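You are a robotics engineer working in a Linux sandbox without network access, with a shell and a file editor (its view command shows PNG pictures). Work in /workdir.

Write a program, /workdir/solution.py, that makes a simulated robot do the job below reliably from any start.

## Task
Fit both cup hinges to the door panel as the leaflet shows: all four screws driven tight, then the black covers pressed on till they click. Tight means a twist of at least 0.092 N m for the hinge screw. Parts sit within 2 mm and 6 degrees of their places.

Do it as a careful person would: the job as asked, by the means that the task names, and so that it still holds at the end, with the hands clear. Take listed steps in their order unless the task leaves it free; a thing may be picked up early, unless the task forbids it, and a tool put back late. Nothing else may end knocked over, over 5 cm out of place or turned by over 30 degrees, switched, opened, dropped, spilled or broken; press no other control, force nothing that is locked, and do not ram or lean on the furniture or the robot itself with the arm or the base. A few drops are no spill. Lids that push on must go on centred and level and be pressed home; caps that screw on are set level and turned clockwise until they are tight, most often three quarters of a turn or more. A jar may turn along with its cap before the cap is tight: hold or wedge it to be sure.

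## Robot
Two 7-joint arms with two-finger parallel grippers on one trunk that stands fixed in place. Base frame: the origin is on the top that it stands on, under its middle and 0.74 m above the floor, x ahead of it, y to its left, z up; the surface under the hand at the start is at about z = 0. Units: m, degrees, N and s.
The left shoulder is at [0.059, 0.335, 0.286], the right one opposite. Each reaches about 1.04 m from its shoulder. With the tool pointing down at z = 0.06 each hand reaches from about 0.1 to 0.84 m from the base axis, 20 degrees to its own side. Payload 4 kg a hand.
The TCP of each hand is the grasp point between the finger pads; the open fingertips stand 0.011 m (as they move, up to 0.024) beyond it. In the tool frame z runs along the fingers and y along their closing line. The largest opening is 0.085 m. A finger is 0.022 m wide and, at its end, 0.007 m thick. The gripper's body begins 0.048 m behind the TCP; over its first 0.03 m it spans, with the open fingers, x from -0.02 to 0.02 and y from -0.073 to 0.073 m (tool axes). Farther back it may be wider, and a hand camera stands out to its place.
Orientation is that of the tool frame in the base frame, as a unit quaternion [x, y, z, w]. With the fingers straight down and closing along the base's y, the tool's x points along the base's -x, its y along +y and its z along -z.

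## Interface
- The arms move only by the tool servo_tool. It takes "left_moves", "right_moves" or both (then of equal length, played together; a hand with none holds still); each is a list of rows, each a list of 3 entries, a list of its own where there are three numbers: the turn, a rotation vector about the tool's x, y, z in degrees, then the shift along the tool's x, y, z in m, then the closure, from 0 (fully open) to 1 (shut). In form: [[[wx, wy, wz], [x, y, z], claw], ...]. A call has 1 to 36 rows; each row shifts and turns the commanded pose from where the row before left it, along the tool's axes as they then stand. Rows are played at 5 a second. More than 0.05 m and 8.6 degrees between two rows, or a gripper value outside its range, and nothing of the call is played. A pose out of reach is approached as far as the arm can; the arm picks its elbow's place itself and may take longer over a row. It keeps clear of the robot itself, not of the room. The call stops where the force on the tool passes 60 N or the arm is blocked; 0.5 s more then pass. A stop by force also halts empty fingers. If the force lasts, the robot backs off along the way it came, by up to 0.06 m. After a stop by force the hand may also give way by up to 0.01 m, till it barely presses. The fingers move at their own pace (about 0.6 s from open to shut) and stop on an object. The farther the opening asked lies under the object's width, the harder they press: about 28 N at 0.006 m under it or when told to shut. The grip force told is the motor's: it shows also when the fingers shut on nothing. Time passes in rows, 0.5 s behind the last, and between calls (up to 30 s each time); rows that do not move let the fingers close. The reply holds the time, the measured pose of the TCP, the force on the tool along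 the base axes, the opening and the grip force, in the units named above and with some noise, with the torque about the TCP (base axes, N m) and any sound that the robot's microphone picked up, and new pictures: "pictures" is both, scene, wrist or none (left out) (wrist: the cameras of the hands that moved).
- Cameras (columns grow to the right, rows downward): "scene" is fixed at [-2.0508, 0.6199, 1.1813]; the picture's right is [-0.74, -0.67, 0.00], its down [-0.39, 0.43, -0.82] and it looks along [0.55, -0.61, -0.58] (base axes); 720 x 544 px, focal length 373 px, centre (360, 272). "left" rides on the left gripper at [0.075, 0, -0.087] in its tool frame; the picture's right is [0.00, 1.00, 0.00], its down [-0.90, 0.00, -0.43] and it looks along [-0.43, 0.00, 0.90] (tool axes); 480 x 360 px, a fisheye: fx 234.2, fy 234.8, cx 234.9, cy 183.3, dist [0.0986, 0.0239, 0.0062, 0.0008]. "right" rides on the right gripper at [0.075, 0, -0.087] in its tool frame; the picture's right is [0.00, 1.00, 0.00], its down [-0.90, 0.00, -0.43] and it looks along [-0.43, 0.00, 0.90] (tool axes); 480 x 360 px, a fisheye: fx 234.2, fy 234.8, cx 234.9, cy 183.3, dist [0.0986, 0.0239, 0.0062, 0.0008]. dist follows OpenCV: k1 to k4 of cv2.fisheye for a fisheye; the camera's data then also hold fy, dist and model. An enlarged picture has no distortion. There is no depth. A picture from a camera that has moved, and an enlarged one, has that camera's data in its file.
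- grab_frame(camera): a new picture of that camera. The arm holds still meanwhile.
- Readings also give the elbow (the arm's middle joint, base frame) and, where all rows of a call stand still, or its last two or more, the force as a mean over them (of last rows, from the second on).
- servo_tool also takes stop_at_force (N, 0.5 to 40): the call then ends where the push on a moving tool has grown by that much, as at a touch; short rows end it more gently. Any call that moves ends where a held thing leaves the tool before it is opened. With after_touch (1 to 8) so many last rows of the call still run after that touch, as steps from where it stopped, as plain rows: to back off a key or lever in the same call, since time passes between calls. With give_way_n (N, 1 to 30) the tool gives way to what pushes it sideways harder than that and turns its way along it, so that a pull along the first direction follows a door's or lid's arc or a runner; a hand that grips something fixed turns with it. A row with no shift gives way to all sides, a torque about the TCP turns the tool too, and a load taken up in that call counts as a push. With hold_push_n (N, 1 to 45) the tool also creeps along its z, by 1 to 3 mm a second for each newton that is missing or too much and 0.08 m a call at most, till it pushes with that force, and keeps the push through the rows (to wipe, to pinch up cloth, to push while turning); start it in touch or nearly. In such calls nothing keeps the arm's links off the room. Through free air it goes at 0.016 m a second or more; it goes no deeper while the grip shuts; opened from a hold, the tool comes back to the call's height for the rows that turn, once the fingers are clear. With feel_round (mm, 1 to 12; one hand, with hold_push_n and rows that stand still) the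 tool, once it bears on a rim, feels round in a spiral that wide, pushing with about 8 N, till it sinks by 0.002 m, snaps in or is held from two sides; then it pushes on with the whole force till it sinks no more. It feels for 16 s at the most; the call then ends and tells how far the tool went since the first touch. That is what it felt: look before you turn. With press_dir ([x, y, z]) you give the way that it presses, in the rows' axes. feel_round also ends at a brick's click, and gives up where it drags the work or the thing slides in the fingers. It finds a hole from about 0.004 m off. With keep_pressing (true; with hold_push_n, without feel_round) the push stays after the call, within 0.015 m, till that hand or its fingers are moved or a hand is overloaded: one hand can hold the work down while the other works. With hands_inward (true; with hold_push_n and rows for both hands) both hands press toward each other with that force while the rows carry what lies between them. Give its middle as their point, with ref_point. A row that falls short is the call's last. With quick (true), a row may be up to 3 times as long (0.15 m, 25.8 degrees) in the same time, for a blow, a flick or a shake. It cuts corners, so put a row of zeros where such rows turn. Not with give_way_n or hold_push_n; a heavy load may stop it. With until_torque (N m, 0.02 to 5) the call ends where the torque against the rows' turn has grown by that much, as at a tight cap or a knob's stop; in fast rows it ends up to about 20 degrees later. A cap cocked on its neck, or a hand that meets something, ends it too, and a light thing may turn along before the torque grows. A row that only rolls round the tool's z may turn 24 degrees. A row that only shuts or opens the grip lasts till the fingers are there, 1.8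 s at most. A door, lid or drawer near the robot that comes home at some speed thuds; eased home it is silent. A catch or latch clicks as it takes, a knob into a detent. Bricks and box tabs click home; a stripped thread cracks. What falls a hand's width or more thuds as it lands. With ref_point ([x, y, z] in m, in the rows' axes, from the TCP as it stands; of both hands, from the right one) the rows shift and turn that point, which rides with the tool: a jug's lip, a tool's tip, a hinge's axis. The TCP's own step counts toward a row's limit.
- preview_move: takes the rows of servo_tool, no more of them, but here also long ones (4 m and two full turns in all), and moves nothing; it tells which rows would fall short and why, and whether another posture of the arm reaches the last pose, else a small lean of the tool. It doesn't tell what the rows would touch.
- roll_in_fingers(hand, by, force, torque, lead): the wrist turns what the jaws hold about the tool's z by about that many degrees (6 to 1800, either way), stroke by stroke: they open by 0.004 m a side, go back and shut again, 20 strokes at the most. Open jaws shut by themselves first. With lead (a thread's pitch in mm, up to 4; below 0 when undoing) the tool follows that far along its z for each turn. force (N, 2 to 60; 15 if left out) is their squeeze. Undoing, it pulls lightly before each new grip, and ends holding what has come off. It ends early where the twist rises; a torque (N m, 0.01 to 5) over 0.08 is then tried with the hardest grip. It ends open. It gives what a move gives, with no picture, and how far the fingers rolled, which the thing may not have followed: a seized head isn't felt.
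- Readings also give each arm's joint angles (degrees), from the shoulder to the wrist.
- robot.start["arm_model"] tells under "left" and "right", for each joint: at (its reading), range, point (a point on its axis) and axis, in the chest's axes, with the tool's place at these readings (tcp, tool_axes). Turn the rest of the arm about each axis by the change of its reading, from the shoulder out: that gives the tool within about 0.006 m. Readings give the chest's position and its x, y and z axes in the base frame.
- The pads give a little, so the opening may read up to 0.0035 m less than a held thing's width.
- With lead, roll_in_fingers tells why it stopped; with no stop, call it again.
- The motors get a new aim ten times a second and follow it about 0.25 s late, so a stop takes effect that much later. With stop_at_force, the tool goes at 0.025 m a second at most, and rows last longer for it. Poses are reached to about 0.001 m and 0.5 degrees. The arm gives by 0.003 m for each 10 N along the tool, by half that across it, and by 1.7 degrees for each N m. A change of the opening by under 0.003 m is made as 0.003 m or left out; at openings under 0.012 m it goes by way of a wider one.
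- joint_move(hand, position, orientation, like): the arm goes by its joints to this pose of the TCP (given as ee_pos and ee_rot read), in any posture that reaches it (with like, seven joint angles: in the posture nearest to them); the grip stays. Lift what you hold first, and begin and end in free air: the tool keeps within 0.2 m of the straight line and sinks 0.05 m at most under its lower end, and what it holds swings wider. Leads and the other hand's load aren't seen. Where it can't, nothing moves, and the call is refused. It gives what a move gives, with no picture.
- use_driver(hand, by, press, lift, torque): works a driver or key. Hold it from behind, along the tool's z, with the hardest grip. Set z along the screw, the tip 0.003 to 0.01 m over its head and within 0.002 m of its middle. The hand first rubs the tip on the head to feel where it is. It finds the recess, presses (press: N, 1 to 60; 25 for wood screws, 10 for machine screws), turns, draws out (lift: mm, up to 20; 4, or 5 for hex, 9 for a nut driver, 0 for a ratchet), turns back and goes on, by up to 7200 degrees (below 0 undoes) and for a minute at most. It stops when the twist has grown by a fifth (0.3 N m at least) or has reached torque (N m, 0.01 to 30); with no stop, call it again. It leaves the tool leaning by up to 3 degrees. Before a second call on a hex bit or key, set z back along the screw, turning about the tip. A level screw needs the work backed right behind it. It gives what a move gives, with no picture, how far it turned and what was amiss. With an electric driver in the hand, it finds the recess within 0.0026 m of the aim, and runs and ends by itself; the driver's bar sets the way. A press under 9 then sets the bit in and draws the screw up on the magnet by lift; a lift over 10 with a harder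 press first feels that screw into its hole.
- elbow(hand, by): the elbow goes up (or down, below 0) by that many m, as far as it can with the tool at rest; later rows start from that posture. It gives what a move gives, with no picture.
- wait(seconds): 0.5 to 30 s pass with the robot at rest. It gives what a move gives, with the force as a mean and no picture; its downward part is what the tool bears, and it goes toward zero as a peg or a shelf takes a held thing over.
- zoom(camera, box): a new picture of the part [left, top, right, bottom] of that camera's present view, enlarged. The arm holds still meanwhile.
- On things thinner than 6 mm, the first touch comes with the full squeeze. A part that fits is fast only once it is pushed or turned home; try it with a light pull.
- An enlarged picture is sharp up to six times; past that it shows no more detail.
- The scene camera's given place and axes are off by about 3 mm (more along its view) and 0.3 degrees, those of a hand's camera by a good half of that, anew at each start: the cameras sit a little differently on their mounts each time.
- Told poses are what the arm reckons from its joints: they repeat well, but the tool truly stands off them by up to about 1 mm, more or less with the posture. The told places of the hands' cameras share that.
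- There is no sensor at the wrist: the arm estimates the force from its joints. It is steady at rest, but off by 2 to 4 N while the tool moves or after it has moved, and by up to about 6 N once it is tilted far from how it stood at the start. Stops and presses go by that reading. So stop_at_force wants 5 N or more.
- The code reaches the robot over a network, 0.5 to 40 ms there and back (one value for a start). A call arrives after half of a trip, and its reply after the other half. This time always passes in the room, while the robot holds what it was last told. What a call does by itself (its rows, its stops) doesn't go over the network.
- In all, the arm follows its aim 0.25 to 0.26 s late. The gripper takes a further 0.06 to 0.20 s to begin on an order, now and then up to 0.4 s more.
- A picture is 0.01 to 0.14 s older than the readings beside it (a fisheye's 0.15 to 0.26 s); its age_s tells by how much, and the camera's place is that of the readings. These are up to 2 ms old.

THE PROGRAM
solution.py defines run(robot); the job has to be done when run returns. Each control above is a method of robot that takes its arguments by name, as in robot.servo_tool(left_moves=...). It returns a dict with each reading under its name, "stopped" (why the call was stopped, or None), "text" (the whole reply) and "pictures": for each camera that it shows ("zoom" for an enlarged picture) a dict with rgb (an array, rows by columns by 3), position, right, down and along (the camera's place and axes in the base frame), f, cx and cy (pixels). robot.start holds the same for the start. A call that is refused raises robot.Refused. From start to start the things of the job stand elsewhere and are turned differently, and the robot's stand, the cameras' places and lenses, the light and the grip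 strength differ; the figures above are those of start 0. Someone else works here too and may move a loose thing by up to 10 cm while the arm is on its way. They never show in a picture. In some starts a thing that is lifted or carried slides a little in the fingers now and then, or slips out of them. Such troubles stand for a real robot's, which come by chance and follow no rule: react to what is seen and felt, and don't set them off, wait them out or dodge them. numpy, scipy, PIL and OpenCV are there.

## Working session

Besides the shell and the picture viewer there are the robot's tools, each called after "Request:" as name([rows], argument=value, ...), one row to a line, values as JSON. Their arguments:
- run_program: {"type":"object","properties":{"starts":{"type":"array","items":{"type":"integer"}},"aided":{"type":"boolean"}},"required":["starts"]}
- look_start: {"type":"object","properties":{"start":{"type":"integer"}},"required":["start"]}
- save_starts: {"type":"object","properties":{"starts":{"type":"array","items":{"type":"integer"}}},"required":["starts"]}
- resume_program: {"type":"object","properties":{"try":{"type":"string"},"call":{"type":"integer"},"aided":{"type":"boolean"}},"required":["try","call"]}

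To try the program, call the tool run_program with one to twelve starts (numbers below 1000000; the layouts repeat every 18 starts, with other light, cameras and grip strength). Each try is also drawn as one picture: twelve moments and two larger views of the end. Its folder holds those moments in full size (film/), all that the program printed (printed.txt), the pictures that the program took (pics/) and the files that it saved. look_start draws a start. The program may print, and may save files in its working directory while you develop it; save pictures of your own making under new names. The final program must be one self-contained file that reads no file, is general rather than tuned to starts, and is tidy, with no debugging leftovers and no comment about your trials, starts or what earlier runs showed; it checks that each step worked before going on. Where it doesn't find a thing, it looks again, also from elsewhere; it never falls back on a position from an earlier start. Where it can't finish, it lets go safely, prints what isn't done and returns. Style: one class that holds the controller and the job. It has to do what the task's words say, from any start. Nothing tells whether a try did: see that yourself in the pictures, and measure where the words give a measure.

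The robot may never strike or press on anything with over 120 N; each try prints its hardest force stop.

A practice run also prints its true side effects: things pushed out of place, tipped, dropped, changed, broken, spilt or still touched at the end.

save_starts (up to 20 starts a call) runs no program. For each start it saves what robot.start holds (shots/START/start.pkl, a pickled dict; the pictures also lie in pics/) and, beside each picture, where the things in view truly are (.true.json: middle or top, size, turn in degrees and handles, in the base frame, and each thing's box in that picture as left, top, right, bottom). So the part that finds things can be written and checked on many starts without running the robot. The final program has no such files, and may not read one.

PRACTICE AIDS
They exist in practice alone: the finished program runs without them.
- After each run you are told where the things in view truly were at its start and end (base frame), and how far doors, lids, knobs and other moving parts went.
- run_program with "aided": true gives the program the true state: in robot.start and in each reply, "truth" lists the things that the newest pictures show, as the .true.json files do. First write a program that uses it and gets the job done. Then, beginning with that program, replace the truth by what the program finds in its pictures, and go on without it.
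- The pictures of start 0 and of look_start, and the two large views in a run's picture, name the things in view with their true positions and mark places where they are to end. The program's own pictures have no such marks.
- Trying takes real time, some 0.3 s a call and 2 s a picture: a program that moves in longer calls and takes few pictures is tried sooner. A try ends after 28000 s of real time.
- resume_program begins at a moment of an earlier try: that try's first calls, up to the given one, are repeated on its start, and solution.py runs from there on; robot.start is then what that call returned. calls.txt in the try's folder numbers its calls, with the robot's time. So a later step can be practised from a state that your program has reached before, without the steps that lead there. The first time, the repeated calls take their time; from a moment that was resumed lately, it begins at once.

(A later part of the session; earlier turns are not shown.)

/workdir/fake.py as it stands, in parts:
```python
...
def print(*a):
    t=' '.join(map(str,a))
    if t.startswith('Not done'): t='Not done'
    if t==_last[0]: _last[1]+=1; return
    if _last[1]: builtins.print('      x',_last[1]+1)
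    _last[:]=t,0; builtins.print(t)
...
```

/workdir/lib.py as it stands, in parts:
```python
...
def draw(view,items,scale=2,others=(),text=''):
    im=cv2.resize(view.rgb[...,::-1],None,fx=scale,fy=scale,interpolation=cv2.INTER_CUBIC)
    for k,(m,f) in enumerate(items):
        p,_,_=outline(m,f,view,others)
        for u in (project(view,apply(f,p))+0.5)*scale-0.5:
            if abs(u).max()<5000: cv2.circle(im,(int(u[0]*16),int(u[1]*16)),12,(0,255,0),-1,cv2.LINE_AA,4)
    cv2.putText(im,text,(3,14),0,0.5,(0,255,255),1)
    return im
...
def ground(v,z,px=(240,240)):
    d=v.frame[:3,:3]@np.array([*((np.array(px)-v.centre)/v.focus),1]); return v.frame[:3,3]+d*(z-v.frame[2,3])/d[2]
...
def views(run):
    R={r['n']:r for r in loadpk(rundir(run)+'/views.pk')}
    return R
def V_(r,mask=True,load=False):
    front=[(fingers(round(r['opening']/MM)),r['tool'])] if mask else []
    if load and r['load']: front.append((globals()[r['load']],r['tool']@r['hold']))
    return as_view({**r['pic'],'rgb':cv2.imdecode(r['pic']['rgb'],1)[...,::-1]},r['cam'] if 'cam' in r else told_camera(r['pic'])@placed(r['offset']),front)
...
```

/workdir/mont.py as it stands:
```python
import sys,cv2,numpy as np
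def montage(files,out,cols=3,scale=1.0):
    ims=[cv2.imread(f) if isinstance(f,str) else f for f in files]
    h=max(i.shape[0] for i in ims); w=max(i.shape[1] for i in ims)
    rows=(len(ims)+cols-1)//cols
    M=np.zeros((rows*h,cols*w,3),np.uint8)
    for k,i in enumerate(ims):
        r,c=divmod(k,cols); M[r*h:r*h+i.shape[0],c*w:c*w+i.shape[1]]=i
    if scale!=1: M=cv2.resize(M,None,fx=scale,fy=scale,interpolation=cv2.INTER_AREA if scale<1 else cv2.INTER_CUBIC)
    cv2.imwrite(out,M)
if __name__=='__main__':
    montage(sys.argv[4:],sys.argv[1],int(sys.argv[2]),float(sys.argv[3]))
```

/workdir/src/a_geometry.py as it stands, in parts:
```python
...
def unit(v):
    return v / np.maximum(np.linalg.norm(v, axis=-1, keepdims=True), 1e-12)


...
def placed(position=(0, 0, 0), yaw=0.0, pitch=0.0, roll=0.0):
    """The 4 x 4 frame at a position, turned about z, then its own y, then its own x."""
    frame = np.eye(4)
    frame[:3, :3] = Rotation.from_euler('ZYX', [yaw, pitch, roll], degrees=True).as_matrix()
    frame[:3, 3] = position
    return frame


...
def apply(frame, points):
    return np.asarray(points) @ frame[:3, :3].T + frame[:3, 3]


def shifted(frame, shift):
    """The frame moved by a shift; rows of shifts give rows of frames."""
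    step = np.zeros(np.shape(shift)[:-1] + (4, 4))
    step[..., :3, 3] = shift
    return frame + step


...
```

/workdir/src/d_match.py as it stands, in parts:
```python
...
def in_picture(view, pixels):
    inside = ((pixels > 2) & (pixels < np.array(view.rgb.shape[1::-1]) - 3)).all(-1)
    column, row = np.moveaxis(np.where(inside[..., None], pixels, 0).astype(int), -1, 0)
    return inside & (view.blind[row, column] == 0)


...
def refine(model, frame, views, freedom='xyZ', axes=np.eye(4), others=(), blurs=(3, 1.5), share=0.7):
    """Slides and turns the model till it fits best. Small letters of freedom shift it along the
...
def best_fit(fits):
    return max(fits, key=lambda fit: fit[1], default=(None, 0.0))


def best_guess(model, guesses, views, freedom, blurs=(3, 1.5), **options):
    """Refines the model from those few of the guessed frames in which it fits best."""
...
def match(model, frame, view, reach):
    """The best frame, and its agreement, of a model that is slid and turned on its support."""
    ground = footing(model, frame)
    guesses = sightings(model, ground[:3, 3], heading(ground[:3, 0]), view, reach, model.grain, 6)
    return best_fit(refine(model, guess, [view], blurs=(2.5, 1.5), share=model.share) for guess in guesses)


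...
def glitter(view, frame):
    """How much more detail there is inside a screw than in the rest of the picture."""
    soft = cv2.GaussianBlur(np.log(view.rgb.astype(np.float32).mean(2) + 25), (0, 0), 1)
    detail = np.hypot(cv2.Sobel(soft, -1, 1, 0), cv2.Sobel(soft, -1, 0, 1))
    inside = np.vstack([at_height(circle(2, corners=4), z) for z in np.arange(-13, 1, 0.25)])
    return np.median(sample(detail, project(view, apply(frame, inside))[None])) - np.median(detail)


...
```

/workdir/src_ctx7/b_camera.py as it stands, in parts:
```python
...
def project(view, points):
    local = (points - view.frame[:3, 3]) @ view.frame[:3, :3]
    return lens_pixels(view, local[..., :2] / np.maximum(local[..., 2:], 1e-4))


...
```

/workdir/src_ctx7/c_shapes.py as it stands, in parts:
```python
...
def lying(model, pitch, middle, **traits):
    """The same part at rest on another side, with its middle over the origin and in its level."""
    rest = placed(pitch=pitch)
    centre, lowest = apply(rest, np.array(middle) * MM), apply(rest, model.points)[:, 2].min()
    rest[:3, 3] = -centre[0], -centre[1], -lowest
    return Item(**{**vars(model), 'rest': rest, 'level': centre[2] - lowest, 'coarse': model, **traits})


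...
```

```bash
cd /workdir && cat > t33.py <<'E'
from lib import *
HINGE1,HINGE2=HINGES[1:3]
LEANING=np.array([placed(UP*z*MM,yaw,lean)@placed(-SCREW_TIP) for yaw in range(0,360,12) for lean in range(20,71,10) for z in (-1.5,0,1.5)])
ims=[]
for run,ns in (('027_start62',[44,45,46,47,61,64,69,75,83,100]),('027_start63',None),('027_start70',None),('027_start71',None)):
    R=views(run)
    if ns is None: ns=[n for n,r in R.items() if r['ctx']==['stand_screw','locate_panel'] and r['load'] and R[n-1]['ctx']==r['ctx']][:4]
    for n in ns:
        r=R[n]; v=V_(r,load=True); P=next(f for m,f,s in r['things'] if m=='PANEL'); H=[(HINGE,f) for m,f,s in r['things'] if m=='HINGE' and s is not None]
        holes=[apply(f,(FLANGE_X*MM,y*MM,.0115)) for _,f in H for y in HOLES_Y]
        tgt=np.array([.372,.02,.018]) if run.endswith('62') else ground(v,.018)
        h=min(holes,key=lambda p:np.linalg.norm(p-tgt)); h[2]=.018
        if not in_picture(v,project(v,h[None]))[0]: continue
        t=time.time()
        f,s=best_guess(SCREW,shifted(LEANING,h),[v],'xyXY',(3,1.5),others=H+[(PANEL,P)],share=1)
        T=[([round(c*1000) for c in t_['centre']],t_.get('tilt')) for t_ in r['truth'] if 'hinge screw' in t_['name'] and np.linalg.norm(t_['centre']-h)<.012]
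        print(run[-2:],n,'%.2f'%s,'gl %.2f'%glitter(v,f),'mid',(apply(f,SCREW.middle)*1000).round(),'tilt %.0f'%np.degrees(np.arccos(f[2,2])),'tip',((apply(f,SCREW_TIP)-h)*1000).round(1),T,'%.1fs'%(time.time()-t))
        if len(ims)<9 and n not in(83,100): 
            c=project(v,h[None])[0].astype(int).clip(110,370); im=draw(v,[(SCREW,f)],2,others=H); ims.append(im[2*c[1]-220:2*c[1]+220,2*c[0]-220:2*c[0]+220])
cv2.imwrite('pics/m1.png',cv2.resize(np.vstack([np.hstack(ims[:3]),np.hstack(ims[3:6])]),None,fx=.8,fy=.8))
E
python t33.py
```

```text
62 44 0.26 gl 0.16 mid [368.  12.  26.] tilt 15 tip [ 2.4 -0.7 -0.2] [([369, 17, 24], 48)] 0.7s
62 45 0.26 gl 0.06 mid [369.  12.  27.] tilt 13 tip [ 2.8 -1.   1.2] [([369, 17, 24], 48)] 0.7s
62 46 0.28 gl 0.07 mid [369.  12.  27.] tilt 13 tip [ 2.5 -1.   1.2] [([369, 17, 24], 48)] 0.7s
62 47 0.27 gl 0.13 mid [369.  12.  27.] tilt 14 tip [ 2.2 -1.1  1.2] [([369, 17, 24], 48)] 0.7s
62 61 0.31 gl 0.30 mid [368.  17.  25.] tilt 49 tip [-2.6 -1.2  1.7] [([369, 17, 24], 48)] 0.7s
62 64 0.13 gl -0.01 mid [358.  14.  24.] tilt 34 tip [-3.7 -2.9 -0.5] [([369, 19, 24], 34)] 0.7s
62 69 0.22 gl 0.31 mid [370.  19.  24.] tilt 33 tip [-0.3 -0.2 -1.3] [([369, 19, 24], 35)] 0.7s
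62 75 0.18 gl 0.68 mid [362.  17.  25.] tilt 48 tip [1.2 0.  1.3] [([369, 19, 24], 29)] 0.7s
62 83 0.16 gl 0.63 mid [363.  17.  24.] tilt 31 tip [-0.2  0.5 -1.4] [([370, 19, 24], 35)] 0.9s
62 100 0.17 gl 0.43 mid [363.  18.  24.] tilt 40 tip [-0.   0.2  0. ] [([372, 21, 24], 32)] 0.7s
63 44 0.14 gl -0.02 mid [393. -26.  23.] tilt 38 tip [-1.1  0.1 -1.7] [] 0.7s
63 54 0.18 gl 0.25 mid [394.  22.  24.] tilt 57 tip [ 0.1 -0.1  1.1] [] 0.7s
63 62 0.24 gl -0.00 mid [404. 145.  27.] tilt 34 tip [-1.2  0.2  1.8] [] 0.7s
63 72 0.14 gl 0.72 mid [394. 189.  25.] tilt 47 tip [-0.2 -0.3  1.2] [] 0.7s
70 44 0.14 gl -0.01 mid [426. -32.  25.] tilt 50 tip [-0.7  0.6  1.5] [] 0.7s
70 54 0.16 gl 0.11 mid [427.  13.  24.] tilt 60 tip [ 0.3 -1.   1.5] [] 0.7s
70 62 0.15 gl 0.08 mid [423. 133.  24.] tilt 61 tip [0.2 1.1 1.6] [] 0.7s
70 72 0.15 gl 0.00 mid [421. 179.  23.] tilt 38 tip [-2.3 -0.7 -1.2] [] 0.7s
71 44 0.24 gl 0.01 mid [427. -43.  27.] tilt 33 tip [-1.2 -0.3  1.8] [] 0.7s
71 54 0.24 gl 0.00 mid [427.   2.  27.] tilt 33 tip [-1.2 -0.4  1.7] [] 0.8s
71 64 0.15 gl -0.02 mid [417. 127.  23.] tilt 40 tip [-3.1 -1.6 -1. ] [] 0.7s
71 81 0.14 gl 0.67 mid [418. 170.  25.] tilt 50 tip [ 0.5 -0.1  1.5] [] 0.7s
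```

View /workdir/pics/m1.png

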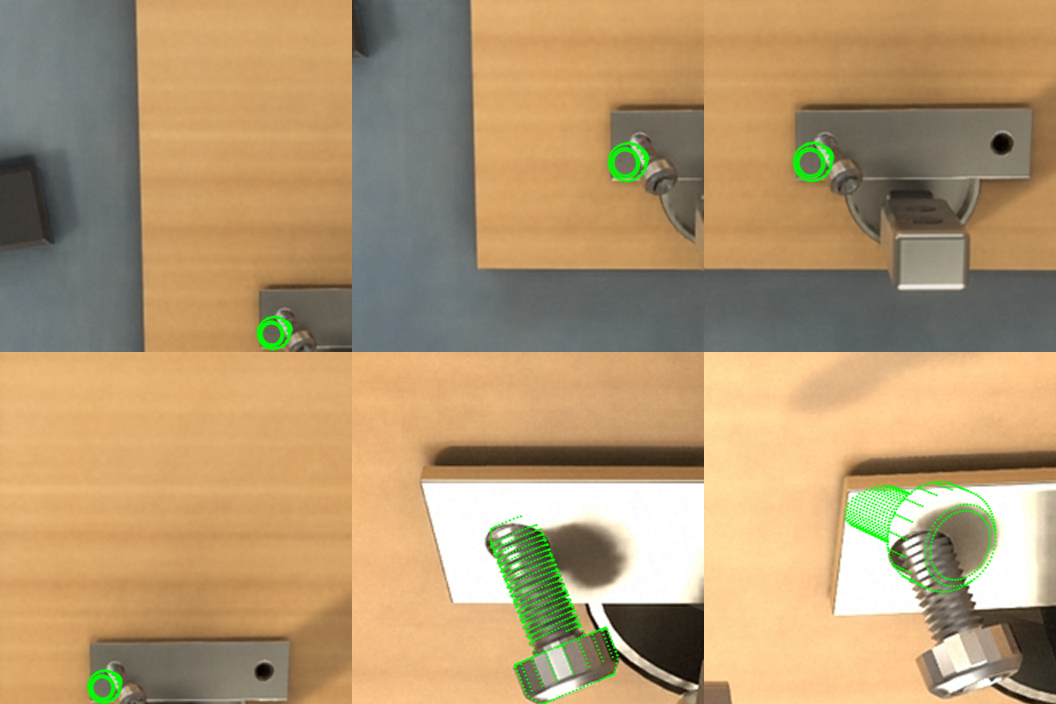

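```bash
cd /workdir && cat > t33.py <<'E'
from lib import *
HINGE1,HINGE2=HINGES[1:3]
LEANS=[lying(SCREW,p,(0,0,-14.4)) for p in (32,46,60)]
for run,ns in (('027_start62',[61,64,69,72,75,78,83,86,100,103]),('027_start63',None),('027_start70',None),('027_start71',None),('027_start65',None)):
    R=views(run)
    if ns is None: ns=[n for n,r in R.items() if r['ctx']==['stand_screw','locate_panel'] and r['load'] and R[n-1]['ctx']==r['ctx']][:4]
    for n in ns:
        r=R[n]; v=V_(r,load=True); r2=R[n+1]; P=next(f for m,f,s in r2['things'] if m=='PANEL'); H=[(HINGE,f) for m,f,s in r2['things'] if m=='HINGE' and s is not None]
        holes=[apply(f,(FLANGE_X*MM,y*MM,.0115)) for _,f in H for y in HOLES_Y]
        tgt=np.array([.372,.02,.018]) if run.endswith('62') else ground(v,.018)
        h=min(holes,key=lambda p:np.linalg.norm(p-tgt)); h[2]=.018
        t=time.time()
        fits=[match(k,placed(h)@k.rest,v,.003) for k in LEANS]
        f,s=best_fit(fits); s0=s
        f,s=refine(SCREW,f,[v],'xyXY',share=1)
        T=[([round(c*1000) for c in t_['centre']],t_.get('tilt')) for t_ in r['truth'] if 'hinge screw' in t_['name'] and np.linalg.norm(t_['centre']-h)<.012]
        eye=unit(v.frame[:3,3]-f[:3,3])
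        print(run[-2:],n,[round(x[1],2) for x in fits],'%.2f'%s,'gl %.2f'%glitter(v,f),'mid',(apply(f,SCREW.middle)*1000).round(),'tilt %.0f'%np.degrees(np.arccos(f[2,2])),'view %.0f'%np.degrees(np.arccos(eye@f[:3,2])),T,'%.1fs'%(time.time()-t))
E
python t33.py
```

```text
62 61 [np.float64(0.17), np.float64(0.24), np.float64(0.13)] 0.29 gl 0.30 mid [368.  17.  25.] tilt 49 view 90 [([369, 17, 24], 48)] 1.6s
62 64 [np.float64(0.18), np.float64(0.14), np.float64(0.12)] 0.19 gl 0.38 mid [367.  19.  26.] tilt 34 view 83 [([369, 19, 24], 34)] 1.6s
62 69 [np.float64(0.18), np.float64(0.13), np.float64(0.11)] 0.19 gl 0.32 mid [367.  18.  26.] tilt 34 view 84 [([369, 19, 24], 35)] 1.6s
62 72 [np.float64(0.22), np.float64(0.15), np.float64(0.14)] 0.23 gl 0.35 mid [367.  19.  26.] tilt 35 view 80 [([369, 19, 24], 33)] 1.5s
62 75 [np.float64(0.21), np.float64(0.17), np.float64(0.15)] 0.23 gl 0.35 mid [367.  18.  26.] tilt 30 view 78 [([369, 19, 24], 29)] 1.5s
62 78 [np.float64(0.19), np.float64(0.14), np.float64(0.14)] 0.18 gl 0.30 mid [368.  18.  26.] tilt 28 view 77 [([370, 19, 24], 34)] 1.6s
62 83 [np.float64(0.19), np.float64(0.15), np.float64(0.11)] 0.22 gl 0.40 mid [368.  19.  26.] tilt 36 view 79 [([370, 19, 24], 35)] 1.4s
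62 86 [np.float64(0.18), np.float64(0.14), np.float64(0.12)] 0.20 gl 0.40 mid [369.  19.  26.] tilt 35 view 79 [([370, 20, 24], 34)] 1.4s
62 100 [np.float64(0.15), np.float64(0.16), np.float64(0.12)] 0.16 gl 0.46 mid [364.  19.  25.] tilt 46 view 9 [([372, 21, 24], 32)] 1.5s
62 103 [np.float64(0.17), np.float64(0.12), np.float64(0.12)] 0.18 gl 0.39 mid [371.  22.  26.] tilt 35 view 80 [([373, 22, 24], 35)] 1.6s
63 44 [np.float64(0.11), np.float64(0.12), np.float64(0.16)] 0.17 gl 0.19 mid [394. -27.  24.] tilt 55 view 14 [] 1.6s
63 54 [np.float64(0.12), np.float64(0.14), np.float64(0.17)] 0.17 gl 0.12 mid [394.  22.  24.] tilt 61 view 19 [] 1.5s
63 62 [np.float64(0.2), np.float64(0.12), np.float64(0.14)] 0.26 gl -0.00 mid [405. 146.  26.] tilt 34 view 89 [] 1.8s
63 72 [np.float64(0.1), np.float64(0.15), np.float64(0.11)] 0.15 gl -0.01 mid [392. 187.  25.] tilt 37 view 9 [] 1.5s
70 44 [np.float64(0.23), np.float64(0.08), np.float64(0.12)] 0.11 gl -0.00 mid [438. -35.  26.] tilt 34 view 90 [] 1.9s
70 54 [np.float64(0.12), np.float64(0.14), np.float64(0.17)] 0.17 gl 0.20 mid [427.  13.  24.] tilt 59 view 21 [] 1.6s
70 62 [np.float64(0.11), np.float64(0.13), np.float64(0.15)] 0.16 gl 0.25 mid [424. 133.  24.] tilt 58 view 19 [] 1.5s
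70 72 [np.float64(0.11), np.float64(0.14), np.float64(0.12)] 0.12 gl 0.45 mid [424. 179.  25.] tilt 62 view 17 [] 1.5s
71 44 [np.float64(0.23), np.float64(0.19), np.float64(0.17)] 0.25 gl 0.01 mid [428. -43.  26.] tilt 33 view 89 [] 1.9s
71 54 [np.float64(0.22), np.float64(0.09), np.float64(0.13)] 0.23 gl 0.01 mid [428.   2.  26.] tilt 33 view 89 [] 1.9s
71 64 [np.float64(0.12), np.float64(0.13), np.float64(0.14)] 0.16 gl 0.25 mid [418. 129.  24.] tilt 58 view 13 [] 1.5s
71 81 [np.float64(0.1), np.float64(0.15), np.float64(0.12)] 0.17 gl -0.01 mid [415. 173.  25.] tilt 48 view 24 [] 1.5s
65 42 [np.float64(0.11), np.float64(0.13), np.float64(0.15)] 0.15 gl 0.07 mid [424. -44.  24.] tilt 57 view 20 [] 1.5s
65 52 [np.float64(0.12), np.float64(0.13), np.float64(0.12)] 0.12 gl 0.24 mid [418.   2.  25.] tilt 47 view 3 [] 1.5s
65 62 [np.float64(0.11), np.float64(0.14), np.float64(0.15)] 0.14 gl 0.35 mid [403. 126.  24.] tilt 53 view 13 [] 1.5s
65 77 [np.float64(0.15), np.float64(0.17), np.float64(0.17)] 0.18 gl 0.12 mid [396. 175.  24.] tilt 59 view 22 [] 1.6s
```

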